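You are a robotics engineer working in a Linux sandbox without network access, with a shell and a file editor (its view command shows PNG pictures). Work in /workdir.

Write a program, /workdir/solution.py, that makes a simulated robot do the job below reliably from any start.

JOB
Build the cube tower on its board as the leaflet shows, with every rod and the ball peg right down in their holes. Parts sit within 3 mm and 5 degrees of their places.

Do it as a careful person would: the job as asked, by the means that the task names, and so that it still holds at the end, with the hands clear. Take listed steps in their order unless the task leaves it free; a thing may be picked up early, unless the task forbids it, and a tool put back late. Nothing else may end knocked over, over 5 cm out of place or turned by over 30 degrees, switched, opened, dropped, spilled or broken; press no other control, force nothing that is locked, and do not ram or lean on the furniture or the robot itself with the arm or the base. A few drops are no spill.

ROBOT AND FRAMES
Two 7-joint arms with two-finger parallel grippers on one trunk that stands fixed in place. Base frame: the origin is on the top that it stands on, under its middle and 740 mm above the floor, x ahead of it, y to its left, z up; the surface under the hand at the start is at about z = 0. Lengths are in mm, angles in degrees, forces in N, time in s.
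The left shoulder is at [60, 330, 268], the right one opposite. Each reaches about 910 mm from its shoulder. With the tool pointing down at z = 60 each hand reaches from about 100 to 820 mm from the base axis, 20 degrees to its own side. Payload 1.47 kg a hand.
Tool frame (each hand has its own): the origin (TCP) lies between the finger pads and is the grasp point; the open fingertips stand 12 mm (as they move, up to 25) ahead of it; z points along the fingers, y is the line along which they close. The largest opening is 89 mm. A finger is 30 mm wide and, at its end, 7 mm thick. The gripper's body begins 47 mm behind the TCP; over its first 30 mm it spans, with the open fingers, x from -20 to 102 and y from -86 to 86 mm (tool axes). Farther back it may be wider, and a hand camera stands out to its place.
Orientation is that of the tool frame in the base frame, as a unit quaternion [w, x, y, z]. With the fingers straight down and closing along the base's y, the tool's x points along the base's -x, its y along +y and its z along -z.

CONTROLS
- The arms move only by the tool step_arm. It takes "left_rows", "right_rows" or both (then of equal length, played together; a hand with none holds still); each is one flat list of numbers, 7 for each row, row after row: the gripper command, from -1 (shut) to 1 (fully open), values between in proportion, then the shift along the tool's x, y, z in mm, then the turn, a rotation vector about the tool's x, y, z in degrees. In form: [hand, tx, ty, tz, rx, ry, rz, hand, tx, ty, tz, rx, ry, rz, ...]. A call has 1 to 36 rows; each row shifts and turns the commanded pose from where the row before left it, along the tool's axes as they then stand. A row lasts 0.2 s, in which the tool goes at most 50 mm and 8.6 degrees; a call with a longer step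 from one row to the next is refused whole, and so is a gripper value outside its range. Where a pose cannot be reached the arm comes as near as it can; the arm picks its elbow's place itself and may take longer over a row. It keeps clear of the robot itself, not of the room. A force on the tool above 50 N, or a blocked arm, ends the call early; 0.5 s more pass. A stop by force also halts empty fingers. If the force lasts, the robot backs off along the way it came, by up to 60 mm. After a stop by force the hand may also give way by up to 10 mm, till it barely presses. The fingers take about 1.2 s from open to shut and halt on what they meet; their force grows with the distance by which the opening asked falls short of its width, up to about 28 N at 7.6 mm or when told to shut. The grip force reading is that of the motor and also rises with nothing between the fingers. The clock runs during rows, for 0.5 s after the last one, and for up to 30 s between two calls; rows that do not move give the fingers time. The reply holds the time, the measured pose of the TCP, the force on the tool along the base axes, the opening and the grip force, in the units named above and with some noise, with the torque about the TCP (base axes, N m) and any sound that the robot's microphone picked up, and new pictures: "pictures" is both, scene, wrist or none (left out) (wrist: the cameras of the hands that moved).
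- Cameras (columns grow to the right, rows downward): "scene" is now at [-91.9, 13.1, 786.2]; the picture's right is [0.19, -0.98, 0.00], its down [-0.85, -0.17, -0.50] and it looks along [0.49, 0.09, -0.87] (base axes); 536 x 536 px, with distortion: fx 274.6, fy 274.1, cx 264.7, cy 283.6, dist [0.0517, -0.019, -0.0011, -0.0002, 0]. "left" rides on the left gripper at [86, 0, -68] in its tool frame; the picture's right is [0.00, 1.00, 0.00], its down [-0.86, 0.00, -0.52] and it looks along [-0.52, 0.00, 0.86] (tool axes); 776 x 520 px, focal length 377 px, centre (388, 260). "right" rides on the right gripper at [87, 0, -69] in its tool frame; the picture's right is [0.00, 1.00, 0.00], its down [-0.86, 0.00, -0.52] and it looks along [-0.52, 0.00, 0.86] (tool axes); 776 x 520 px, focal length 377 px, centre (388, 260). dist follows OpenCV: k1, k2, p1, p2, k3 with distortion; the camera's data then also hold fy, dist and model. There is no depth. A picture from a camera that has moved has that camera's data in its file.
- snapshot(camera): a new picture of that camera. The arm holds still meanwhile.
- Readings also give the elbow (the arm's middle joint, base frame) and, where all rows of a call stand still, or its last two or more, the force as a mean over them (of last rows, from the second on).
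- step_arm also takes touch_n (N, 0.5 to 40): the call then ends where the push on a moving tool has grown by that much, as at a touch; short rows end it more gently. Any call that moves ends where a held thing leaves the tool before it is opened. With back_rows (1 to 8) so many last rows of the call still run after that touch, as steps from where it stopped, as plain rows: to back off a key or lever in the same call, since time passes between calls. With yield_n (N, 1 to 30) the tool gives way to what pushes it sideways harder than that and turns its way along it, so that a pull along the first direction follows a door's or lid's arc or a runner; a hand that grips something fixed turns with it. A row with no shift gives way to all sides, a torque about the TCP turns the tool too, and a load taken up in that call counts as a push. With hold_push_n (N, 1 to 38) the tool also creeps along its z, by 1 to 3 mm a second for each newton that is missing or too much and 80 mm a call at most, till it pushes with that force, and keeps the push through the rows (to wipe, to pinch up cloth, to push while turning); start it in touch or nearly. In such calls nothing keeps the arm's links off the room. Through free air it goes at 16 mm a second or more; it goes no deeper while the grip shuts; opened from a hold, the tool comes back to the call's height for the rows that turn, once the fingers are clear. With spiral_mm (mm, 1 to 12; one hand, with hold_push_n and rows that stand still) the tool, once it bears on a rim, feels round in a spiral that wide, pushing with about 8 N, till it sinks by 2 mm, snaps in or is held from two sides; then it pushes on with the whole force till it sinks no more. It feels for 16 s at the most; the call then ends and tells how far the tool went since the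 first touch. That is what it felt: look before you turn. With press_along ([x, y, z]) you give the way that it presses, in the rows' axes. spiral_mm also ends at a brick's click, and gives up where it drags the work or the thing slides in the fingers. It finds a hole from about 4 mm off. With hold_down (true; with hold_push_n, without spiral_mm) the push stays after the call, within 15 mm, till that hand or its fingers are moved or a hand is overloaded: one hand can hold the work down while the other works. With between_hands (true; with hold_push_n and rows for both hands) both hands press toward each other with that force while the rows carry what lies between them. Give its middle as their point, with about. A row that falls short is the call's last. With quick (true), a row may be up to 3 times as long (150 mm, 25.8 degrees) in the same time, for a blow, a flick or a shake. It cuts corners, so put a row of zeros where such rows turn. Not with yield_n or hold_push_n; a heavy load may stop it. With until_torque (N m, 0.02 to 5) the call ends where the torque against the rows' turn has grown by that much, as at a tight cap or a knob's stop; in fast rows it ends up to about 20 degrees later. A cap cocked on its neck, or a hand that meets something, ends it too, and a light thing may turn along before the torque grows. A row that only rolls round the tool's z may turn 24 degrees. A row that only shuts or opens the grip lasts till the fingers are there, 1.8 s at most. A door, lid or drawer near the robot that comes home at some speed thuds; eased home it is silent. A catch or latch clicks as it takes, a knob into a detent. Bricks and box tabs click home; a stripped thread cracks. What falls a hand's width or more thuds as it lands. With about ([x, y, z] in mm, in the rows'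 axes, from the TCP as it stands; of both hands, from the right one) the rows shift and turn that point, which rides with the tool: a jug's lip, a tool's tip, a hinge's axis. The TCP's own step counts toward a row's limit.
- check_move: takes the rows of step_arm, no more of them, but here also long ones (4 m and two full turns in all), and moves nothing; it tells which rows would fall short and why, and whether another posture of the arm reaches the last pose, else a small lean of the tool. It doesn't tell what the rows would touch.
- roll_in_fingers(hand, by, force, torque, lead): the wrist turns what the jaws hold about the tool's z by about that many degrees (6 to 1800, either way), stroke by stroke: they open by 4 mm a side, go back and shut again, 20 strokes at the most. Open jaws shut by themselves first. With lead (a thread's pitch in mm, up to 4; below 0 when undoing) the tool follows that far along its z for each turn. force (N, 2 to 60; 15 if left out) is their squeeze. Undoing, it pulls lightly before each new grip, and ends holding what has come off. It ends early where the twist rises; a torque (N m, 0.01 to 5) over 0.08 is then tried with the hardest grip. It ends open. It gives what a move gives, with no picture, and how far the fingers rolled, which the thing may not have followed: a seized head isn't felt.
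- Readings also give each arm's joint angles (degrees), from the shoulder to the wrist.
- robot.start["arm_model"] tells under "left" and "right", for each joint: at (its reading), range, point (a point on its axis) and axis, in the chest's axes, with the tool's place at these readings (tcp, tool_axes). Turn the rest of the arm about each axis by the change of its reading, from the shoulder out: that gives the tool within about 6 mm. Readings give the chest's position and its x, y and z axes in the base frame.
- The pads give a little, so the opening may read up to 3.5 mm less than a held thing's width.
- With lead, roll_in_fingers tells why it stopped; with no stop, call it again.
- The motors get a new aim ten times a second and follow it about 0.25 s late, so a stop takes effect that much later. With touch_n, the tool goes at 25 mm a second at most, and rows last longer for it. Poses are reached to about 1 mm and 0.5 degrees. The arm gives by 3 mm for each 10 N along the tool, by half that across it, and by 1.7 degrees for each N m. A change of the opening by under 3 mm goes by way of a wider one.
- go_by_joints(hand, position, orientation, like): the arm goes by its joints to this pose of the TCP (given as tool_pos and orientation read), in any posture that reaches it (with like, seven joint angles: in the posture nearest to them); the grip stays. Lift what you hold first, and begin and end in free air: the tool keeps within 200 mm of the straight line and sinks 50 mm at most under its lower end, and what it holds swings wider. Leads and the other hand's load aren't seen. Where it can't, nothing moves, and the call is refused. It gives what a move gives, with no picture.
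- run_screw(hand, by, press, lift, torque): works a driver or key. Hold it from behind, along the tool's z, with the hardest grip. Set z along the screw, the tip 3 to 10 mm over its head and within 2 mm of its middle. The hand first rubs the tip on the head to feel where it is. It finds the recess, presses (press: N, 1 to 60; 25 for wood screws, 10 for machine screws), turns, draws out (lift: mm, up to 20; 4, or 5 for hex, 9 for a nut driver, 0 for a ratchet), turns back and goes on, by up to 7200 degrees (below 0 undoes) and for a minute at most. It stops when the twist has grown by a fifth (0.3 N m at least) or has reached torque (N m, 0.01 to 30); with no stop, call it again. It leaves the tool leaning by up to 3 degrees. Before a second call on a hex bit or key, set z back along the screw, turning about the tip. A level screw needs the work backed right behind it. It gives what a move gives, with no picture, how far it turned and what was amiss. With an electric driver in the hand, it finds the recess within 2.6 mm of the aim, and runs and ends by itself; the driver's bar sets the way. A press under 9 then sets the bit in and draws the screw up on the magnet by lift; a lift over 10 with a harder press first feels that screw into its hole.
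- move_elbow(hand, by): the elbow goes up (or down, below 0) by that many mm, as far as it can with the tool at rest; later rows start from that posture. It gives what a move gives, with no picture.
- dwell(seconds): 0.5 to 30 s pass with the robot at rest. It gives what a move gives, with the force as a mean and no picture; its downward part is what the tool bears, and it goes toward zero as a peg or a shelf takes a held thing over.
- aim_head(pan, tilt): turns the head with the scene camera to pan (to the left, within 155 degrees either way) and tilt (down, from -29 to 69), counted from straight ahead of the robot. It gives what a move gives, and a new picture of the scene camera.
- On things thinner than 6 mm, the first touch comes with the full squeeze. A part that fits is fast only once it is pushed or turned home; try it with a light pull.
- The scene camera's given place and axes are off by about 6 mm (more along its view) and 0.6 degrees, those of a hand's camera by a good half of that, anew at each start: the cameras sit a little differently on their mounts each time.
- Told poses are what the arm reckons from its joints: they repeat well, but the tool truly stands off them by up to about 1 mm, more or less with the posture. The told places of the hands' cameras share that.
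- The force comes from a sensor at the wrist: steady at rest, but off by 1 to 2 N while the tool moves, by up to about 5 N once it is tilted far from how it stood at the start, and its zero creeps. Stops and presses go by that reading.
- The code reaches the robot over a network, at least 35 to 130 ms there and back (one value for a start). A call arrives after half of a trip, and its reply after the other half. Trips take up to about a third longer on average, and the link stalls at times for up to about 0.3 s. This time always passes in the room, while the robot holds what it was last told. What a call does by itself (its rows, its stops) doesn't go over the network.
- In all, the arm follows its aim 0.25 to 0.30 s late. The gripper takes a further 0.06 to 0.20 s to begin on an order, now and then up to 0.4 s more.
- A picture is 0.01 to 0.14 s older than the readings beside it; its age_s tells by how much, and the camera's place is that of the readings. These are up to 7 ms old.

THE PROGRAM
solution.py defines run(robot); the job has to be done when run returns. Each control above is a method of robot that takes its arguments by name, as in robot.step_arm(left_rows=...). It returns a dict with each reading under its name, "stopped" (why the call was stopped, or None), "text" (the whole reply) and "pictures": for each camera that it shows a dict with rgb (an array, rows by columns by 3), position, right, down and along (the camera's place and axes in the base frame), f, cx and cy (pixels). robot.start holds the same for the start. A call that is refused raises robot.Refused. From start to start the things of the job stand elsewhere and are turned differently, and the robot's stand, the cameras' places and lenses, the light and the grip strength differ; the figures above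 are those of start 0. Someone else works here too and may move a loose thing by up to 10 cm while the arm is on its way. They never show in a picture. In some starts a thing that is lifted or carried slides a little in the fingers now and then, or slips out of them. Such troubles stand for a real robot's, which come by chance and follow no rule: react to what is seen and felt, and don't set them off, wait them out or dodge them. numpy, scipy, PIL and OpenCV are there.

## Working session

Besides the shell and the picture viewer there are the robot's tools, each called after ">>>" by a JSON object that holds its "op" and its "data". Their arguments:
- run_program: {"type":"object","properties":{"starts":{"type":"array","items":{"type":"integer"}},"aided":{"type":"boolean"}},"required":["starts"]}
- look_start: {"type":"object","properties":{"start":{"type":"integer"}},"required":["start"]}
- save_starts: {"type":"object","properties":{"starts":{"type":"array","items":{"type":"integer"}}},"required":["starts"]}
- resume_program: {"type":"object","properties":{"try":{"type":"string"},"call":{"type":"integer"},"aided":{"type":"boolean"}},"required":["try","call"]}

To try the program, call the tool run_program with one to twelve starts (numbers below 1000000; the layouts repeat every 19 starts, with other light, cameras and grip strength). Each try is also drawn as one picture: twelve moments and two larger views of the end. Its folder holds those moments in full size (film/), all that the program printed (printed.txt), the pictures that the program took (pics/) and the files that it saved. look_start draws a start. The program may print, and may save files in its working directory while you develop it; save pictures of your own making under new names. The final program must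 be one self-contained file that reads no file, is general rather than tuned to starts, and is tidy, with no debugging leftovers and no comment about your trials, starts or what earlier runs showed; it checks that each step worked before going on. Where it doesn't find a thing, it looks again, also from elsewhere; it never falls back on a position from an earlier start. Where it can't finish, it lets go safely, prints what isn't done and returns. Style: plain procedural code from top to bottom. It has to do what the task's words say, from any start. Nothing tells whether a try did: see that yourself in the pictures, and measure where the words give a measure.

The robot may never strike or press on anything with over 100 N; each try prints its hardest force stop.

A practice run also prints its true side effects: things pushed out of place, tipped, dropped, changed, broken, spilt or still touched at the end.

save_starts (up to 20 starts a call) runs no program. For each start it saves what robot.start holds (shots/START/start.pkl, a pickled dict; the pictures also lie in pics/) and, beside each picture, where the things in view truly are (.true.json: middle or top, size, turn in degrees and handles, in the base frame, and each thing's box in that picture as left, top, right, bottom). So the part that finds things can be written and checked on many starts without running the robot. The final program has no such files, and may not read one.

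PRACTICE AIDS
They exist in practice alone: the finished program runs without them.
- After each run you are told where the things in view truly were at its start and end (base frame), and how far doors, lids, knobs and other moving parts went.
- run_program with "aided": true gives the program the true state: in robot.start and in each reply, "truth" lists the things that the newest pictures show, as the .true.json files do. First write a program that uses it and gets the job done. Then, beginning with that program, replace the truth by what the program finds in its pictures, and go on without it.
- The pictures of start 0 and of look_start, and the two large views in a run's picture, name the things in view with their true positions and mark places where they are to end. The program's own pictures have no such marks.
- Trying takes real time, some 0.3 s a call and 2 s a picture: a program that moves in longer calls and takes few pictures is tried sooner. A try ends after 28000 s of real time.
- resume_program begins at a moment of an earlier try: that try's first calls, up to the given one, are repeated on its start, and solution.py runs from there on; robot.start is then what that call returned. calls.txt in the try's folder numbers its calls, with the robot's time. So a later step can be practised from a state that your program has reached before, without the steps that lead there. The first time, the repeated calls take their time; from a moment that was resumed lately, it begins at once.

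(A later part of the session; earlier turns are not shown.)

```bash
cd /workdir; cat src/10_base.py src/20_room.py src/30_arm.py
```

```text
"""Builds the cube tower of the leaflet on its board, with two arms and their hand cameras.

Lengths are in mm, angles in degrees, forces in N. A pose is a 4 x 4 matrix in the base frame.
"""
from itertools import product
from types import SimpleNamespace

import cv2
import numpy as np
from scipy.optimize import least_squares
from scipy.spatial.transform import Rotation

# ---------------------------------------------------------------- the kit and the leaflet

HANDS = ("left", "right")
SIDE = {"left": 1, "right": -1}
UP = np.array([0.0, 0.0, 1.0])
CORNERS = np.array(list(product((-1, 1), repeat=3)))
CONTRAST = np.array([[0.33, 0.33, 0.33], [1.5, -1.5, 0], [0, 1.5, -1.5]]).T  # light and two hues

BOARD_HALF = np.array([90.0, 90.0, 10.0])
BOARD_HOLES = np.array([(x, y, 10.0) for x in (-50, 0, 50) for y in (-50, 0, 50)])
RACK_HALF = np.array([66.0, 40.0, 10.0])
RACK_HOLES = np.array([(x, y, 10.0) for x in (-44, 0, 44) for y in (-22, 22)])
CUBES = {"cube": [0.0], "brown": [-50.0, 50.0], "red": [-50.0, 0.0, 50.0]}  # along a part's x
CUBE_HALF, ROD_HALF, ROD_RADIUS, BALL_RADIUS, PEG_REACH = 14.0, 24.0, 5.0, 12.0, 30.0
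HOLE_DEPTH, RACK_DEPTH, HOLE_RADIUS, CHAMFER = 11.0, 12.0, 5.2, 1.2
LEAFLET_WIDTH, LEAFLET_HEIGHT, LEAFLET_SLOPE = 420.0, 300.0, 60.0
LEAFLET_COLUMNS, LEAFLET_ROWS = np.linspace(-202, 202, 5), np.linspace(6, 270, 4)  # its grid

# The leaflet's steps: the part, its places (x, y) on the board, the height of its middle (of
# the peg: its ball's) above the table, and the direction of a link.
STEPS = [
    ("rod", [(50, 50), (50, -50), (-50, 50), (-50, -50)], 33.0, 0),
    ("brown", [(50, 0), (-50, 0)], 60.0, 90),
    ("rod", [(50, 50), (50, -50), (-50, 50), (-50, -50)], 87.0, 0),
    ("red", [(0, 50), (0, -50)], 114.0, 0),
    ("rod", [(0, 50), (0, -50)], 141.0, 0),
    ("red", [(0, 0)], 168.0, 90),
    ("rod", [(0, 0)], 195.0, 0),
    ("cube", [(0, 0)], 222.0, 0),
    ("peg", [(0, 0)], 255.0, 0),
]
HOVER = 50.0  # how high over a grasp the hand stops to look
KIT = {"rack": 2, "red": 3, "brown": 2, "cube": 1, "peg": 1, "rod": 11}
WIDTH = {"rod": 10.0, "brown": 10.0, "red": 28.0, "cube": 28.0, "peg": 24.0}  # where it is gripped
NAMES = {"rod": "rod", "brown": "brown link", "red": "red link", "cube": "cube", "peg": "ball peg"}


class Trouble(Exception):
    """A step that did not work and may be tried again."""


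# ---------------------------------------------------------------- geometry

def pose(position=(0, 0, 0), turn=(0, 0, 0)):
    """The pose at this position, turned by this rotation vector."""
    T = np.eye(4)
    T[:3, :3] = Rotation.from_rotvec(np.array(turn, float), degrees=True).as_matrix()
    T[:3, 3] = position
    return T


def inverse(T):
    return np.linalg.inv(T)


def apply(T, points):
    return np.asarray(points, float) @ T[:3, :3].T + T[:3, 3]


def shifted(T, by):
    return pose(by) @ T


def turn_between(A, B):
    """The rotation vector, in the base axes, that turns pose A to pose B."""
    turn = B[..., :3, :3] @ np.swapaxes(A[..., :3, :3], -1, -2)
    return Rotation.from_matrix(turn).as_rotvec(degrees=True)


def between(A, B, share):
    """The pose this share of the straight way from A to B."""
    T = pose(turn=turn_between(A, B) * share) @ A
    T[:3, 3] = A[:3, 3] + (B[:3, 3] - A[:3, 3]) * share
    return T


def distance(A, B):
    return np.linalg.norm(A[:3, 3] - B[:3, 3])


def heading(vector):
    return np.degrees(np.arctan2(vector[1], vector[0]))


def unit(vectors):
    return vectors / np.maximum(np.linalg.norm(vectors, axis=-1, keepdims=True), 1e-9)


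def angle_between(a, b):
    return np.degrees(np.arccos(np.clip(unit(a) @ unit(b), -1, 1)))


def pointing_down(position, yaw, lean=0.0):
    """A tool pose with the camera's side toward yaw; a lean above 0 lowers the camera."""
    return pose(position, (0, 0, yaw)) @ pose(turn=(180, 0, 0)) @ pose(turn=(0, -lean, 0))


def ring(count):
    angles = np.linspace(0, 2 * np.pi, count, endpoint=False)
    return np.stack([np.cos(angles), np.sin(angles), 0 * angles], 1)


# ---------------------------------------------------------------- shapes, for keeping clear

SHEET = pose((0, 0, 3), (LEAFLET_SLOPE, 0, 0))  # from the middle of the leaflet's front edge


def thing(kind, T, **more):
    return SimpleNamespace(kind=kind, T=T, **more)


def block(T, half, rounding=0.0, margin=2.0):
    """An obstacle: a box grown by rounding, which the robot stays off by margin."""
    return T, np.array(half, float), rounding, margin


def blocks_of(item):
    kind, T = item.kind, item.T
    if kind in CUBES:
        bar = block(T, (CUBES[kind][-1], 0, 0), ROD_RADIUS)
        return [block(T @ pose((x, 0, 0)), [CUBE_HALF] * 3) for x in CUBES[kind]] + [bar]
    if kind == "rod":
        return [block(T, (1.5, 1.5, ROD_HALF - 3.5), 3.5)]
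    if kind == "peg":
        return [block(T, (0, 0, 0), BALL_RADIUS), block(T @ pose((0, 0, -15)), (0, 0, 10), 5)]
    if kind == "leaflet":
        sheet = T @ SHEET @ pose((0, LEAFLET_HEIGHT / 2, -10))
        return [block(sheet, (LEAFLET_WIDTH / 2, LEAFLET_HEIGHT / 2, 10), margin=6),
                block(T @ pose((0, 135, 0)), (LEAFLET_WIDTH / 2, 65, 100), margin=6),
                block(T @ pose((0, 690, 0)), (2000, 500, 2000), margin=0)]
    return [block(T, BOARD_HALF if kind == "board" else RACK_HALF, margin=0.5)]


def balls_of(kind):
    """Spheres (x, y, z, radius) that hold a part, in its own frame."""
    if kind in CUBES:
        corners = [(x + a, b, c, 10) for x in CUBES[kind] for a, b, c in product((-7, 7), repeat=3)]
        bar = [(x, 0, 0, 7) for x in np.arange(CUBES[kind][0], CUBES[kind][-1], 12.5)]
        return np.array(corners + bar, float)
    if kind == "rod":
        return np.array([(0, 0, z, 6) for z in np.linspace(-20, 20, 6)], float)
    return np.array([(0, 0, 0, 12), (0, 0, -17, 6), (0, 0, -26, 6)], float)


def fingertip(opening):
    """How far the fingertips stand ahead of the TCP."""
    return np.sqrt(55.0 ** 2 - (opening / 2 - 8.0) ** 2) - 30.0


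def finger_balls(opening):
    """Spheres that hold the two fingers, in the tool frame."""
    tip, balls = fingertip(opening), []
    for back, out, radius, xs in ((3.5, 3.7, 3.5, (-11.5, -4, 4, 11.5)), (11, 4, 4, (-11, 0, 11)),
                                  (20, 4.5, 4.5, (-11, 0, 11)), (31, 6.5, 6.5, (-9, 0, 9)),
                                  (43, 8, 8, (-8, 8)), (55, 14, 13, (-6, 6)),
                                  (65, 27, 16, (-5, 5))):
        balls += [(x, s * (opening / 2 + out), tip - back, radius) for x in xs for s in (1, -1)]
    return np.array(balls)


def hand_balls(opening, load=None):
    """Spheres that hold the gripper, its camera and what it carries, in the tool frame."""
    body = [(0, y, -72, 27) for y in (-35, 0, 35)] + [(0, y, -108, 38) for y in (-18, 18)]
    camera = [(x, y, z, 17) for x, z in ((88, -62), (70, -68), (80, -90)) for y in (-11, 11)]
    balls = [finger_balls(opening), body, camera, [(52, 0, -112, 22), (0, 0, -150, 46)]]
    if load is not None:
        own = balls_of(load.kind)
        balls.append(np.c_[apply(load.T, own[:, :3]), own[:, 3]])
    return np.vstack(balls)


# Spheres that hold an arm at zero angles: link, x, y (outward) and z from the shoulder, radius.
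ARM_BALLS = np.array([
    (1, 0, 0, -210, 52), (1, 0, 0, -140, 50), (1, 0, 0, -70, 50), (1, 0, 0, 0, 54),
    (2, 0, -70, 0, 50), (2, 0, -72, 65, 48), (2, 0, -70, 125, 48), (2, 0, 0, 170, 52),
    (3, 15, 0, 230, 50), (3, 52, 0, 293, 54),
    (4, 52, 72, 293, 50), (4, 10, 72, 335, 50), (4, -25, 65, 380, 48), (4, -25, 0, 410, 52),
    (5, -25, 0, 480, 48), (5, -25, 40, 560, 42), (5, -25, 60, 635, 42),
    (6, -25, 0, 635, 45), (6, -101, 0, 635, 50), (6, -101, 0, 690, 47)], float)


def gaps(centres, radii, blocks):
    """For each set of spheres (N, K, 3), the least gap beyond the margin to each block."""
    least = np.empty((len(centres), len(blocks)))
    for k, (T, half, rounding, margin) in enumerate(blocks):
        out = np.abs((centres - T[:3, 3]) @ T[:3, :3]) - half
        apart = np.linalg.norm(np.maximum(out, 0), axis=-1) + np.minimum(out.max(-1), 0)
        least[:, k] = (apart - radii).min(1) - rounding - margin
    return least


def obstacles(job, hand, without=None, other_arm=True):
    """The wall, the table, the robot's mast and other arm, and all known things."""
    blocks = [block(pose((0, job.wall + 500, 0)), (3000, 500, 3000), margin=10),
              block(pose((0, 0, -500)), (3000, 3000, 500), margin=0.3),
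              block(pose(), (0, 0, 60), 58, margin=6), block(pose(), (0, 0, 900), 40, margin=6),
              block(pose((35, 0, 230)), (35, 25, 30), margin=6)]
    blocks += [block(pose(arm.shoulder * (1, 1, 0)), (45, 45, 0), 20, margin=4) for arm in job.arm.values()]
    other = HANDS[1 - HANDS.index(hand)]
    centres, radii, links = robot_balls(job.arm[other], joints(job, other)[None], 89.0)
    blocks += [block(pose(centre), (0, 0, 0), radius, margin=20)
               for centre, radius, link in zip(centres[0], radii, links)
               if radius > 15 and (other_arm or link == 1)]
    for item in job.things + job.built:
        if item is not without:
            blocks += blocks_of(item)
    return blocks + job.unseen


def hand_gaps(poses, opening, blocks, load=None):
    """For each tool pose, the least gap between the hand and each block."""
    balls = hand_balls(opening, load)
    centres = balls[:, :3] @ np.swapaxes(poses[:, :3, :3], 1, 2) + poses[:, None, :3, 3]
    return gaps(centres, balls[:, 3], blocks)


# ---------------------------------------------------------------- the arm's joints

def new_arm(start, hand):
    """An arm's joint axes, tool pose and spheres at zero angles, and its running state."""
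    model = start["arm_model"][hand]
    chest = np.array(start["chest position"], float)
    tool = pose(chest + model["tcp"])
    tool[:3, :3] = Rotation.from_matrix(np.transpose(model["tool_axes"])).as_matrix()
    arm = SimpleNamespace(axes=unit(np.array(model["axis"], float)), tool=tool,
                          points=chest + model["point"], limits=np.array(model["range"], float))
    links = link_poses(arm, -np.array([model["at"]], float))[0]
    arm.axes = np.array([links[k, :3, :3] @ arm.axes[k] for k in range(7)])
    arm.points = np.array([apply(links[k], arm.points[k]) for k in range(7)])
    arm.tool = links[7] @ tool
    arm.shoulder = arm.points[0]
    arm.balls = arm.shoulder + ARM_BALLS[:, 1:4] * (1, SIDE[hand], 1)
    arm.aim = read_pose(start, hand)
    arm.opening, arm.load = 89.0, None
    arm.mount = inverse(arm.aim) @ told_camera(start["pictures"][hand])
    arm.camera_fix = np.eye(4)
    return arm


def link_poses(arm, q):
    """How each of the eight links is displaced at these joint angles (N, 7)."""
    links = np.tile(np.eye(4), (len(q), 8, 1, 1))
    for k in range(7):
        step = np.tile(np.eye(4), (len(q), 1, 1))
        step[:, :3, :3] = Rotation.from_rotvec(q[:, k, None] * arm.axes[k], degrees=True).as_matrix()
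        step[:, :3, 3] = arm.points[k] - step[:, :3, :3] @ arm.points[k]
        links[:, k + 1] = links[:, k] @ step
    return links


def forward(arm, q):
    """Tool poses and Jacobians (per radian; a radian of turn counts as 150 mm)."""
    links = link_poses(arm, q)
    tools = links[:, 7] @ arm.tool
    axes = np.einsum("nkij,kj->nki", links[:, :7, :3, :3], arm.axes)
    points = np.einsum("nkij,kj->nki", links[:, :7, :3, :3], arm.points) + links[:, :7, :3, 3]
    sweep = np.cross(axes, tools[:, None, :3, 3] - points)
    return tools, np.swapaxes(np.concatenate([sweep, 150 * axes], 2), 1, 2)


def follow(arm, q, goal, free=1.0):
    """Where the joints go, by least motion, as the tool moves to goal; and whether it arrives."""
    q = np.array(q, float)
    for _ in range(60):
        tools, J = forward(arm, q)
        miss = np.c_[goal[:3, 3] - tools[:, :3, 3], 150 * np.radians(turn_between(tools, goal))]
        arrived = np.linalg.norm(miss, axis=1) < 0.1
        if arrived.all():
            break
        J = J * free
        Jt = np.swapaxes(J, 1, 2)
        step = np.degrees(Jt @ np.linalg.solve(J @ Jt + 4 * np.eye(6), miss[..., None]))[..., 0]
        q += step * np.minimum(1, 10 / (np.abs(step).max(1, keepdims=True) + 1e-9))
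    return q, arrived


def postures(arm, goal):
    """Joint angles that reach goal: elbow up, and swung by steps to either side."""
    wrist = apply(goal, (0, 0, -245))
    bearing = heading(wrist - arm.shoulder)
    q = np.array([[bearing * arm.axes[0, 2], -10, 0, 130, 0, 60, 0]])
    upright = forward(arm, q)[0][0]
    q[0, 6] = turn_between(upright, pointing_down((0, 0, 0), heading(np.cross(goal[:3, 1], -UP))))[2]
    q[0, 6] *= -arm.axes[6, 2]
    q, arrived = follow(arm, q, goal, free=np.array([1, 1, 0.05, 1, 1, 1, 1]))
    if not arrived[0]:
        return np.empty((0, 7))
    found = [q]
    q = np.repeat(q, 2, 0)
    way = np.linalg.svd(forward(arm, q)[1])[2][0, -1] * np.array([[1], [-1]])
    for _ in range(6):
        q, arrived = follow(arm, q + 24 * way, goal)
        found.append(q[arrived])
        slack = np.linalg.svd(forward(arm, q)[1])[2][:, -1]
        way = slack * np.sign((slack * way).sum(1, keepdims=True))
    found = np.vstack(found)
    found[:, ::2] = (found[:, ::2] + 180) % 360 - 180
    return found


def robot_balls(arm, q, opening, load=None):
    """Centres (N, K, 3), radii and link numbers of the spheres of an arm and its hand."""
    hand = hand_balls(opening, load)
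    points = np.vstack([arm.balls, apply(arm.tool, hand[:, :3])])
    number = np.r_[ARM_BALLS[:, 0], np.full(len(hand), 7)].astype(int)
    links = link_poses(arm, q)[:, number]
    centres = np.einsum("nkij,kj->nki", links[..., :3, :3], points) + links[..., :3, 3]
    return centres, np.r_[ARM_BALLS[:, 4], hand[:, 3]], number


def arm_gaps(arm, q, opening, blocks):
    """For each posture, the least gap of the arm's links to the room, and of the hand to them."""
    centres, radii, number = robot_balls(arm, q, opening)
    moving, inner, outer = (number > 1) & (number < 7), number < 3, number > 4
    room = gaps(centres[:, moving], radii[moving], blocks).min(1)
    apart = np.linalg.norm(centres[:, inner, None] - centres[:, None, outer], axis=-1)
    return np.minimum(room, (apart - radii[inner, None] - radii[outer]).min((1, 2)) - 8)


def joint_room(arm, q):
    """How far each posture is from a joint's end, or from a straight wrist or elbow."""
    ends = np.minimum(q - arm.limits[:, 0], arm.limits[:, 1] - q).min(1)
    return np.minimum.reduce([ends - 2, np.abs(q[:, 5]) - 8, q[:, 3] - 35])


def line(start, goal, spacing=20.0):
    """Poses along the straight way from start to goal, both included."""
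    length = max(distance(start, goal), 3 * np.linalg.norm(turn_between(start, goal)))
    return [between(start, goal, s) for s in np.linspace(0, 1, int(length / spacing) + 2)]


def trace(arm, q, poses, opening, blocks):
    """Postures q carried along poses: where they end, and how much room they had on the way."""
    steps, arrived = [], np.ones(len(q), bool)
    for T in poses:
        q, there = follow(arm, q, T)
        steps.append(q)
        arrived &= there
    steps = np.vstack(steps)
    room = np.minimum(arm_gaps(arm, steps, opening, blocks), 2 * joint_room(arm, steps))
    return q, np.where(arrived, room.reshape(len(poses), -1).min(0), -1e3)


def best_posture(job, hand, poses, opening, blocks):
    """The roomiest joint angles at the first pose from which the arm can follow the others."""
    arm = job.arm[hand]
    q = postures(arm, poses[0])
    q = q[joint_room(arm, q) > 0]
    if not len(q):
        return None, np.inf
    room = trace(arm, q, poses, opening, blocks)[1]
    cost = np.maximum(0, 30 - room) + 0.05 * (np.abs(q[:, 2]) + np.abs(q[:, 4]))
    cost[room <= 0] = np.inf
    k = cost.argmin()
    return (q[k], cost[k]) if np.isfinite(cost[k]) else (None, np.inf)


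def swing_room(arm, start, end, blocks):
    """The least gap on the way by the joints between two postures."""
    share = np.linspace(0, 1, int(np.abs(end - start).max() / 2.5) + 3)[:, None]
    q = start + (end - start) * share
    tools = forward(arm, q)[0]
    places = tools[:, :3, 3]
    bulge = np.linalg.norm(places - places[0] - share * (places[-1] - places[0]), axis=1).max()
    sag = min(places[0, 2], places[-1, 2]) - places[:, 2].min()
    hand = hand_gaps(tools, arm.opening, blocks, arm.load)
    spare = (hand - np.minimum(hand[[0, -1]].min(0) - 1, 12)).min()
    return min(spare, arm_gaps(arm, q, arm.opening, blocks).min(), 170 - bulge, 40 - sag)


def plan_way(job, hand, goal, posture):
    """A way to goal: up as far as needed, across by the joints, and down; or None."""
    arm, blocks = job.arm[hand], obstacles(job, hand)
    now, random = joints(job, hand), np.random.default_rng(0)
    ends = []
    for height in max(arm.aim[2, 3], goal[2, 3]) + np.array([-400, -60, 0, 25, 55, 90, 140, 200]):
        raised = [shifted(T, UP * max(0, height - T[2, 3])) for T in (arm.aim, goal)]
        first, room_up = trace(arm, now[None], line(arm.aim, raised[0]), arm.opening, blocks)
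        last, room_down = trace(arm, posture[None], line(goal, raised[1]), arm.opening, blocks)
        room_now = trace(arm, now[None], [arm.aim], arm.opening, blocks)[1][0]
        descent = hand_gaps(np.array(line(raised[1], goal)), arm.opening, blocks, arm.load).min()
        tops = hand_gaps(np.array(raised), arm.opening, blocks[1:], arm.load).min()
        if room_up[0] < min(0, room_now - 2) or min(room_down[0], descent) < 0 or tops < 8:
            continue
        if swing_room(arm, first[0], last[0], blocks) >= min(0, room_now - 2):
            return raised[0], [last[0]]
        ends.append((raised[0], first[0], last[0]))
    for spread, (top, first, last), _ in product((8, 16, 30), ends[::-1][:3], range(25)):
        via = (first + last) / 2 + random.normal(0, spread, 7)
        if joint_room(arm, via[None])[0] > 0 and swing_room(arm, first, via, blocks) >= 0 \
                and swing_room(arm, via, last, blocks) >= 0:
            return top, [via, last]
    return None
```

```bash
cd /workdir; cat src/40_move.py src/50_view.py src/52_edges.py src/55_match.py
```

```text
# ---------------------------------------------------------------- moving

def read_pose(reading, hand):
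    w, x, y, z = reading[hand + "_orientation"]
    return pose(reading[hand + "_tool_pos"], Rotation.from_quat([x, y, z, w]).as_rotvec(degrees=True))


def tool_pose(job, hand):
    return read_pose(job.reading, hand)


def joints(job, hand):
    return np.array(job.reading[hand + "_joint angles"], float)


def opening_now(job, hand):
    return job.reading[hand + "_opening"]


def after_move(job, hand, start, goal):
    """Keeps track of the commanded pose. True if a touch ended the move; other stops raise."""
    arm, reached = job.arm[hand], tool_pose(job, hand)
    stop = job.reading["stopped"] or ""
    if arm.load is not None and opening_now(job, hand) < WIDTH[arm.load.kind] - 5:
        stop = "the %s slipped out of the fingers" % NAMES[arm.load.kind]
    if "as much as was asked" in stop:
        way = goal[:3, 3] - start[:3, 3]
        arm.aim = between(start, goal, (reached[:3, 3] - start[:3, 3]) @ way / (way @ way))
        return True
    if stop or any("out of reach" in key for key in job.reading):
        arm.aim = reached
        if "it sank" in stop:
            return True
        raise Trouble(stop or "the %s arm fell short" % hand)
    arm.aim = goal
    return False


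def glide(job, hand, goal, pace=25.0, **options):
    """Moves straight to goal, by pace mm a row. True if a touch ended the move early."""
    arm = job.arm[hand]
    start, grip = arm.aim, arm.opening / 44.5 - 1
    count = int(np.ceil(max(distance(start, goal) / pace,
                            np.linalg.norm(turn_between(start, goal)) / 7, 1)))
    poses = [between(start, goal, k / count) for k in range(count + 1)] + [goal]
    for first in range(0, count + 1, 36):
        piece = poses[first:first + 37]
        rows = []
        for here, there in zip(piece, piece[1:]):
            step = inverse(here) @ there
            rows += [grip, *step[:3, 3], *turn_between(np.eye(4), step)]
        job.reading = job.robot.step_arm(**{hand + "_rows": [float(v) for v in rows]}, **options)
        if after_move(job, hand, piece[0], piece[-1]):
            return True
    return False


def set_grip(job, hand, opening):
    arm = job.arm[hand]
    if opening != arm.opening:
        arm.opening = opening
        glide(job, hand, arm.aim)


def swing(job, hand, posture):
    """Goes by the joints to this posture."""
    arm = job.arm[hand]
    goal = forward(arm, posture[None])[0][0]
    x, y, z, w = Rotation.from_matrix(goal[:3, :3]).as_quat()
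    try:
        job.reading = job.robot.go_by_joints(
            hand=hand, position=goal[:3, 3].tolist(), like=posture.tolist(),
            orientation=[float(v) for v in (w, x, y, z)])
    except job.robot.Refused as refusal:
        raise Trouble(str(refusal))
    after_move(job, hand, arm.aim, goal)


def travel(job, hand, goal, posture):
    """Takes the hand round all obstacles to goal, where it stands in this posture."""
    arm = job.arm[hand]
    way = plan_way(job, hand, goal, posture)
    if way is None:
        raise Trouble("no free way for the %s hand" % hand)
    top, stops = way
    if distance(arm.aim, top) > 1:
        glide(job, hand, top)
    for stop in stops:
        swing(job, hand, stop)
    if distance(arm.aim, goal) > 0.5:
        glide(job, hand, goal)


def go_to_any(job, hand, goals):
    """Takes the hand to the first of these poses that it can reach with room to spare."""
    arm, blocks = job.arm[hand], obstacles(job, hand)
    choices = []
    for rank, goal in enumerate(goals):
        if hand_gaps(goal[None], arm.opening, blocks, arm.load).min() < 10:
            continue
        posture, cost = best_posture(job, hand, [goal], arm.opening, blocks)
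        if posture is not None:
            choices.append((cost + 3 * rank, rank, posture))
            if cost < 8:
                break
    for _, rank, posture in sorted(choices, key=lambda choice: choice[:2]):
        if plan_way(job, hand, goals[rank], posture) is not None:
            travel(job, hand, goals[rank], posture)
            return True
    return False


def park(job, hand):
    """Puts a hand high on its own side, out of the other's way."""
    side = SIDE[hand]
    y = side * 290 if job.board is None else min(job.board.T[1, 3] + side * 430, job.wall - 170)
    goals = [pointing_down((x, y - side * inward, 340), yaw)
             for inward in (0, 50) for x in (350, 420) for yaw in (0, -side * 60)]
    if min(distance(job.arm[hand].aim, goal) for goal in goals) > 5:
        if not go_to_any(job, hand, goals):
            raise Trouble("the %s hand cannot get out of the way" % hand)


def take_turn(job, hand):
    """Clears the table for this hand."""
    if job.busy != hand:
        park(job, HANDS[1 - HANDS.index(hand)])
        job.busy = hand


# ---------------------------------------------------------------- pictures

def told_camera(picture):
    T = pose(picture["position"])
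    axes = np.transpose([picture["right"], picture["down"], picture["along"]])
    T[:3, :3] = Rotation.from_matrix(axes).as_matrix()
    return T


def table_colour(rgb):
    """The colour of the table, as the common tone of the light, nearly grey pixels."""
    logs = np.log(rgb[::4, ::4].reshape(-1, 3) + 6.0)
    grey = logs[(np.abs(logs[:, 0] - logs[:, 1]) < 0.25) & (logs[:, 1] - logs[:, 2] < 0.3)]
    grey = grey if len(grey) > 100 else logs
    return np.exp(np.median(grey[grey[:, 1] >= np.percentile(grey[:, 1], 40)], 0))


def new_view(picture, fix=np.eye(4), tool=None, opening=None):
    """A picture with its camera, its colours relative to the table's, and the fingers' cover."""
    rgb = cv2.GaussianBlur(picture["rgb"].astype(np.float32), (0, 0), 0.6)
    view = SimpleNamespace(
        told=told_camera(picture), tool=tool, raw=picture, opening=opening,
        rgb=((rgb + 6) / table_colour(rgb)).astype(np.float32),
        focal=np.array([picture["f"], picture.get("fy", picture["f"])]),
        centre=np.array([picture["cx"], picture["cy"]]) - 0.5, lens=picture.get("dist"))
    view.T = view.told @ fix
    view.clear = np.ones(rgb.shape[:2], np.float32)
    if tool is not None:
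        for fingers in finger_balls(opening).reshape(-1, 2, 4).transpose(1, 0, 2):
            levels = np.unique(fingers[:, 2])
            for low, high in zip(levels, levels[1:]):
                balls = fingers[(fingers[:, 2] >= low) & (fingers[:, 2] <= high)]
                corners = balls[:, None, :3] + balls[:, None, 3:] * CORNERS
                cover(view.clear, project(view, apply(tool, corners.reshape(-1, 3))), 0)
    return view


def cover(mask, pixels, value):
    """Paints the convex hull of these pixels."""
    hull = cv2.convexHull(np.clip(pixels, -4000, 4000).astype(np.float32))
    cv2.fillConvexPoly(mask, np.int32(hull * 8), value, shift=3)


def project(view, points):
    local = (np.asarray(points, float) - view.T[:3, 3]) @ view.T[:3, :3]
    flat = local[..., :2] / np.maximum(local[..., 2:], 1.0)
    if view.lens is not None:
        k1, k2, p1, p2, k3 = view.lens
        x, y = flat[..., 0], flat[..., 1]
        r = np.minimum(x * x + y * y, 2.5)
        gain = 1 + r * (k1 + r * (k2 + r * k3))
        flat = np.stack([x * gain + 2 * p1 * x * y + p2 * (r + 2 * x * x),
                         y * gain + 2 * p2 * x * y + p1 * (r + 2 * y * y)], -1)
    return flat * view.focal + view.centre


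def on_plane(view, pixels, height):
    """Where the rays through these pixels of a hand camera meet the plane at this height."""
    flat = (np.asarray(pixels, float) - view.centre) / view.focal
    rays = np.concatenate([flat, np.ones_like(flat[..., :1])], -1) @ view.T[:3, :3].T
    return view.T[:3, 3] + rays * (height - view.T[2, 3]) / np.minimum(rays[..., 2:], -0.05)


def sample(image, pixels, outside=0.0):
    """The image's values at these pixels (any shape by 2)."""
    flat = np.asarray(pixels, np.float32).reshape(-1, 2)
    padded = np.zeros((len(flat) // 1024 + 1, 1024, 2), np.float32)
    padded.reshape(-1, 2)[:len(flat)] = np.clip(flat, -9999, 9999)
    values = cv2.remap(image, padded, None, cv2.INTER_LINEAR, borderValue=[outside] * 3)
    depth = image.shape[2:]
    return values.reshape(-1, *depth)[:len(flat)].reshape(pixels.shape[:-1] + depth)


def plane_grid(xs, ys, height):
    return np.stack(np.meshgrid(xs, ys, [height], indexing="ij"), -1)[:, :, 0]


def above(values, level, width):
    """A soft test: 0 well below level, 1 well above."""
    return np.clip((values - level) / width + 0.5, 0, 1)


def looks(view, name):
    """How much each pixel looks like wood, red, brown, yellow, a hole or a line: from 0 to 1."""
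    if not hasattr(view, "looks"):
        logs = np.log(cv2.GaussianBlur(view.rgb, (0, 0), 0.7))
        warm, golden, light = logs[..., 0] - logs[..., 1], logs[..., 1] - logs[..., 2], logs[..., 1]
        red = above(warm - 0.5 * golden, 0.33, 0.1) * above(warm, 1.3 * golden, 0.1)
        brown = above(-light, 0.75, 0.2) * above(warm, 0.08, 0.06) * above(warm, golden - 0.05, 0.06)
        groove = cv2.morphologyEx(view.rgb.mean(2), cv2.MORPH_BLACKHAT, np.ones((5, 5)))
        view.looks = {
            "wood": above(golden, 0.14, 0.08) * above(golden, warm, 0.1) * above(-golden, -0.75, 0.1),
            "yellow": above(golden, 0.75, 0.15) * above(light, -1.3, 0.2),
            "red": red, "brown": brown * (1 - red), "hole": above(-light, 1.0, 0.5),
            "line": above(cv2.dilate(groove, np.ones((3, 3))), 0.06, 0.08)}
    return view.looks["brown" if name == "cube" else name]


def hand_view(job, hand):
    """The newest picture of a hand's camera; takes one unless the last move brought it."""
    arm = job.arm[hand]
    reply = job.reading if hand in job.reading["pictures"] else job.robot.snapshot(camera=hand)
    return new_view(reply["pictures"][hand], arm.camera_fix, tool_pose(job, hand),
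                    opening_now(job, hand))


def viewpoint(job, hand, point, reach, yaw, lean):
    """The tool pose that has point at this distance, in the free upper part of the picture."""
    T = pointing_down((0, 0, 0), yaw, lean)
    return shifted(T, np.asarray(point) - apply(T @ job.arm[hand].mount, (0, -0.2 * reach, reach)))


# ---------------------------------------------------------------- fitting shapes to edges

def tube_edges(start, end, radius, eye, spacing=3.0):
    """The two outlines of a round bar, as points and directions."""
    start, end = np.array(start, float), np.array(end, float)
    points = np.linspace(start, end, max(2, int(np.linalg.norm(end - start) / spacing) + 1))
    along = np.tile(unit(end - start), (len(points), 1))
    out = radius * unit(np.cross(along, eye - points))
    return [(points + out, along), (points - out, along)]


def round_edge(middle, axis, radius, count=16):
    first = unit(np.cross(axis, (0.6, 0.7, 0.2)))
    out = ring(count)[:, :2] @ [first, np.cross(axis, first)]
    return [(middle + radius * out, np.cross(axis, out))]


def box_edges(middle, half, eye, rounding=1.0, spacing=4.0):
    """The edges of a box with rounded corners that face the eye."""
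    edges, axes, half = [], np.eye(3), np.array(half, float)
    for k, a, b in product(range(3), (-1, 1), (-1, 1)):
        faces = a * axes[k - 1], b * axes[k - 2]
        corner = middle + (faces[0] + faces[1]) * (half - rounding)
        facing = [face @ (eye - corner) > rounding for face in faces]
        if any(facing):
            ends = corner + np.outer((-1, 1), axes[k]) * (half[k] - 3)
            sides = tube_edges(*ends, rounding, eye, spacing)
            points, along = max(sides, key=lambda side: (side[0][0] - ends[0]) @ sum(faces))
            if all(facing):
                points = np.linspace(*ends, len(points)) + 0.7 * rounding * sum(faces)
            edges.append((points, along))
    return edges


def hole_edges(mouths, eye):
    """The rims of holes, whose mouths lie on faces toward +z or -z, where they face the eye."""
    edges = []
    for mouth in mouths:
        axis = UP * np.sign(mouth[2])
        if unit(eye - mouth) @ axis > 0.45:
            edges += round_edge(mouth - CHAMFER * axis, axis, HOLE_RADIUS)
    return edges


def outline(kind, eye):
    """The edges of a thing that face the eye, all in the thing's own frame."""
    if kind in CUBES:
        places = np.outer(CUBES[kind], (1, 0, 0))
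        edges = hole_edges(copies(places, np.outer((-1, 1), UP * CUBE_HALF)), eye)
        for place in places:
            edges += box_edges(place, [CUBE_HALF] * 3, eye)
        for first, second in zip(places, places[1:]):
            edges += tube_edges(first + (17, 0, 0), second - (17, 0, 0), ROD_RADIUS, eye)
    elif kind == "rod":
        end = UP * np.sign(eye[2]) * ROD_HALF
        edges = tube_edges(UP * (2 - ROD_HALF), UP * (ROD_HALF - 2), ROD_RADIUS, eye)
        edges += round_edge(end, UP, ROD_RADIUS - CHAMFER)
        [(points, along)] = round_edge(-end * (1 - CHAMFER / ROD_HALF), UP, ROD_RADIUS - 0.3)
        facing = (points * (1, 1, 0)) @ (eye + end) > 0
        edges.append((points[facing], along[facing]))
    elif kind == "peg":
        share = BALL_RADIUS / np.linalg.norm(eye)
        edges = round_edge(eye * share ** 2, unit(eye), BALL_RADIUS * np.sqrt(1 - share ** 2), 36)
        edges += tube_edges(-13 * UP, UP * (2 - PEG_REACH), ROD_RADIUS, eye)
    elif kind == "board":
        edges = hole_edges(BOARD_HOLES, eye)
    else:
        edges = box_edges(np.zeros(3), RACK_HALF, eye)
    return [np.vstack(column) for column in zip(*edges)]


def hidden(points, eye, blocks, margin=0.8):
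    """Which points lie behind one of these blocks."""
    behind = np.zeros(len(points), bool)
    for T, half, rounding, _ in blocks:
        start, way = (points - T[:3, 3]) @ T[:3, :3], (eye - points) @ T[:3, :3] + 1e-9
        size = np.maximum(half + rounding + margin, 0)
        cuts = np.array([(-size - start) / way, (size - start) / way])
        behind |= np.maximum(cuts.min(0).max(1), 0) < np.minimum(cuts.max(0).min(1), 1)
    return behind


def seek_edges(view, item, reach, blocks=()):
    """For the visible outline of a thing, the strongest edge within reach (mm) across it."""
    eye = view.T[:3, 3]
    points, along = outline(item.kind, apply(inverse(item.T), eye))
    placed = apply(item.T, points)
    free = ~(hidden(placed, eye, blocks_of(item), -1.6) | hidden(placed, eye, blocks))
    pixels = project(view, placed)
    shown = free & (sample(view.clear, pixels) > 0.99)
    points, pixels = points[shown], pixels[shown]
    tangents = unit(project(view, apply(item.T, points + along[shown])) - pixels)
    normals = tangents[:, ::-1] * (1, -1)
    scale = view.focal[0] / max(distance(view.T, item.T), 60)
    width = max(reach * scale, 2.0)
    across = np.arange(-int(2 * width) - 3, int(2 * width) + 4) / 2
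    grid = (pixels[:, None, None] + normals[:, None, None] * across[:, None, None]
            + tangents[:, None, None] * np.array([-1, 0, 1])[:, None])
    colours = sample(view.rgb, grid, outside=np.nan).mean(2) @ CONTRAST
    steps = np.nan_to_num(np.linalg.norm(colours[:, 4:] - colours[:, :-4], axis=2))
    steps *= sample(view.clear, grid[:, 2:-2, 1]) > 0.5
    before, here, after = steps[:, :-2], steps[:, 1:-1], steps[:, 2:]
    worth = np.sqrt(here) * (here >= before) * (here > after) / (1 + (across[3:-3] / width) ** 2)
    best = np.arange(len(points)), worth.argmax(1)
    curve = np.minimum(before[best] - 2 * here[best] + after[best], -1e-6)
    offset = across[3:-3][best[1]] + np.clip((before[best] - after[best]) / curve / 4, -0.3, 0.3)
    found = (worth[best] > 0) & (here[best] > 0.035)
    return SimpleNamespace(
        view=view, points=points[found], normals=normals[found], scale=scale, shown=len(points),
        pixels=(pixels + normals * offset[:, None])[found], share=shown.sum() / max(free.sum(), 1))


def misses(edges, T):
    """How many pixels each found edge lies off the outline of the thing at T."""
    return ((project(edges.view, apply(T, edges.points)) - edges.pixels) * edges.normals).sum(1)


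def forgiving(values, scale):
    """Residuals whose squares grow only slowly beyond scale."""
    return np.sign(values) * np.sqrt(np.log1p((values / scale) ** 2))


def refine(item, views, spread, reach=5.0, blocks=()):
    """A thing moved onto its edges; spread (3 shifts, 3 turns, own axes) is how far it may be off.

    The result also tells the share of its outline that is in view, and how much of that fits.
    """
    start, spread = item.T, np.array(spread, float)
    change = np.zeros(6)

    def moved(values):
        return start @ pose(*np.reshape(values * spread, (2, 3)))

    item = thing(item.kind, start)
    for width in (reach, reach / 2, reach / 3, 1.0, 0.8):
        found = [seek_edges(view, item, width, blocks) for view in views]

        def residuals(values):
            return np.concatenate([values] + [forgiving(misses(edges, moved(values)),
                                                        max(0.6, width * edges.scale / 3))
                                              for edges in found])

        change = least_squares(residuals, change, method="lm", xtol=1e-3, ftol=1e-3).x
        item.T = moved(change)
    fitting = sum((np.abs(misses(edges, item.T)) < max(0.8, 0.45 * edges.scale)).sum() for edges in found)
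    item.support = fitting / max(sum(edges.shown for edges in found), 12)
    item.share = max(edges.share for edges in found)
    return item


# ---------------------------------------------------------------- finding patterns

def patch(half_x, half_y, height, hollow=None, spacing=2.0):
    """Points that fill a level rectangle; with hollow, only a border this wide."""
    points = plane_grid(*(np.linspace(-half, half, int(2 * half / spacing) + 1)
                          for half in (half_x, half_y)), height).reshape(-1, 3)
    if hollow is None:
        return points
    return points[(np.abs(points[:, :2]) >= (half_x - hollow, half_y - hollow)).any(1)]


def copies(points, places):
    return (np.asarray(places, float)[:, None] + points).reshape(-1, 3)


def match(views, area, step, yaws, layers):
    """Scores a pattern at each yaw and place in an area (x from, x to, y from, y to).

    A layer of the pattern is a look, points at one height, and the weight of their mean.
    """
    xs, ys = np.arange(area[0], area[1], step), np.arange(area[2], area[3], step)
    scores = np.zeros((len(yaws), len(xs), len(ys)), np.float32)
    for name, points, weight in layers:
        reach = int(np.linalg.norm(points[:, :2], axis=1).max() / step) + 1
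        wider = [axis[0] + step * np.arange(-reach, len(axis) + reach) for axis in (xs, ys)]
        grid, total, count = plane_grid(*wider, points[0, 2]), 0, 1e-3
        for view in views:
            pixels = project(view, grid)
            trust = sample(view.clear, pixels) * unit(view.T[:3, 3] - grid)[..., 2] ** 4
            total, count = total + trust * sample(looks(view, name), pixels), count + trust
        flat = np.float32(total / count)
        for score, yaw in zip(scores, yaws):
            cells = np.round(apply(pose(turn=(0, 0, yaw)), points)[:, :2] / step).astype(int)
            kernel = np.zeros((2 * reach + 1, 2 * reach + 1), np.float32)
            np.add.at(kernel, tuple(cells.T + reach), weight / len(points))
            score += cv2.filter2D(flat, -1, kernel)[reach:-reach, reach:-reach]
    return SimpleNamespace(scores=scores, xs=xs, ys=ys, yaws=yaws)


def around(point, reach):
    return point[0] - reach, point[0] + reach, point[1] - reach, point[1] + reach


def peaks(found, least, apart=20.0, most=12):
    """The best places of a match, as (score, pose on the table), best first."""
    best, yaw = found.scores.max(0), found.scores.argmax(0)
    results = []
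    while best.max() > least and len(results) < most:
        i, j = np.unravel_index(best.argmax(), best.shape)
        place = pose((found.xs[i], found.ys[j], 0), (0, 0, found.yaws[yaw[i, j]]))
        results.append((float(best[i, j]), place))
        best[np.hypot(found.xs[:, None] - found.xs[i], found.ys - found.ys[j]) < apart] = -np.inf
    return results


def find_board(view):
    layers = [("wood", patch(85, 85, 20), 1), ("wood", patch(118, 118, 20, hollow=22), -1)]
    for _, T in peaks(match([view], (150, 650, -400, 400), 4, np.arange(-45, 45, 5), layers), 0.6):
        return thing("board", shifted(T, UP * BOARD_HALF[2]))
    return None


def calibrate(board, views):
    """From pictures of the board's holes: the board, and how the camera sits on its mount."""
    holes = BOARD_HOLES + (0, 0, 9)
    layers = [("hole", copies(3 * ring(8), holes), 1), ("hole", copies(9 * ring(12), holes), -1)]
    yaws = heading(board.T[:3, 0]) + np.arange(-8, 8.1, 1)
    sightings = []
    for view in views:
        view.T = view.told
        for _, T in peaks(match([view], around(board.T[:2, 3], 40), 1, yaws, layers), 0.4, most=1):
            seen = refine(thing("board", shifted(T, UP * 10)), [view], [3, 3, 3, 1, 1, 1], 3)
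            if seen.support > 0.6:
                sightings.append(seek_edges(view, seen, 1.0))
                start = shifted(T, UP * 10)
    if len(sightings) < 3:
        return None, None

    def parts(values):
        return pose(3.5 * values[:3], 0.4 * values[3:6]), start @ pose((*values[6:8], 0), (0, 0, values[8]))

    def residuals(values, scale):
        fix, T = parts(values)
        for edges in sightings:
            edges.view.T = edges.view.told @ fix
        return np.concatenate([values[:6] * 4] + [forgiving(misses(edges, T), scale) for edges in sightings])

    values = np.zeros(9)
    for scale in (6.0, 1.0):
        values = least_squares(residuals, values, args=(scale,), method="lm").x
    residuals(values, 1.0)
    fix, T = parts(values)
    calibrate.debug = [np.std(misses(e, T)).round(2) for e in sightings]
    return thing("board", T), fix


def find_leaflet(views, board):
    """The leaflet, by the thin lines of its grid."""
    layers = [("line", patch(202, 0, 0) + apply(SHEET, (0, row, 0)), 0.125) for row in LEAFLET_ROWS]
    for row in np.linspace(20, 256, 8):
        layers.append(("line", apply(SHEET, [(u, row, 0) for u in LEAFLET_COLUMNS]), 0.0625))
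    x, y = board.T[:2, 3]
    found = peaks(match(views, (x + 120, x + 400, y - 300, y + 300), 2.5,
                        np.arange(-105, -74.9, 1), layers), 0.3, 30, 2)
    find_leaflet.debug = [(round(s, 2), T[:2, 3].round(), round(heading(T[:3, 0]))) for s, T in found]
    return thing("leaflet", found[0][1]) if found else None


def find_wall(views):
    """The y of the dark line where the table meets the wall on the left, or None."""
    ys, found = np.arange(380, 900, 3.0), []
    for view in views:
        pixels = project(view, plane_grid(np.arange(100, 740, 6.0), ys, 0))
        light = np.log(sample(view.rgb, pixels, outside=1.0).mean(2))
        shown = sample(view.clear, pixels) > 0.99
        groove = np.minimum(light[:, :-16], light[:, 16:]) - light[:, 8:-8]
        groove = (np.clip(groove, 0, 0.3) * (shown[:, :-16] & shown[:, 16:])).mean(0)
        found.append((groove.max(), ys[8 + groove.argmax()]))
    find_wall.debug = found
    strength, y = max(found, default=(0, None))
    return y if strength > 0.09 else None
```

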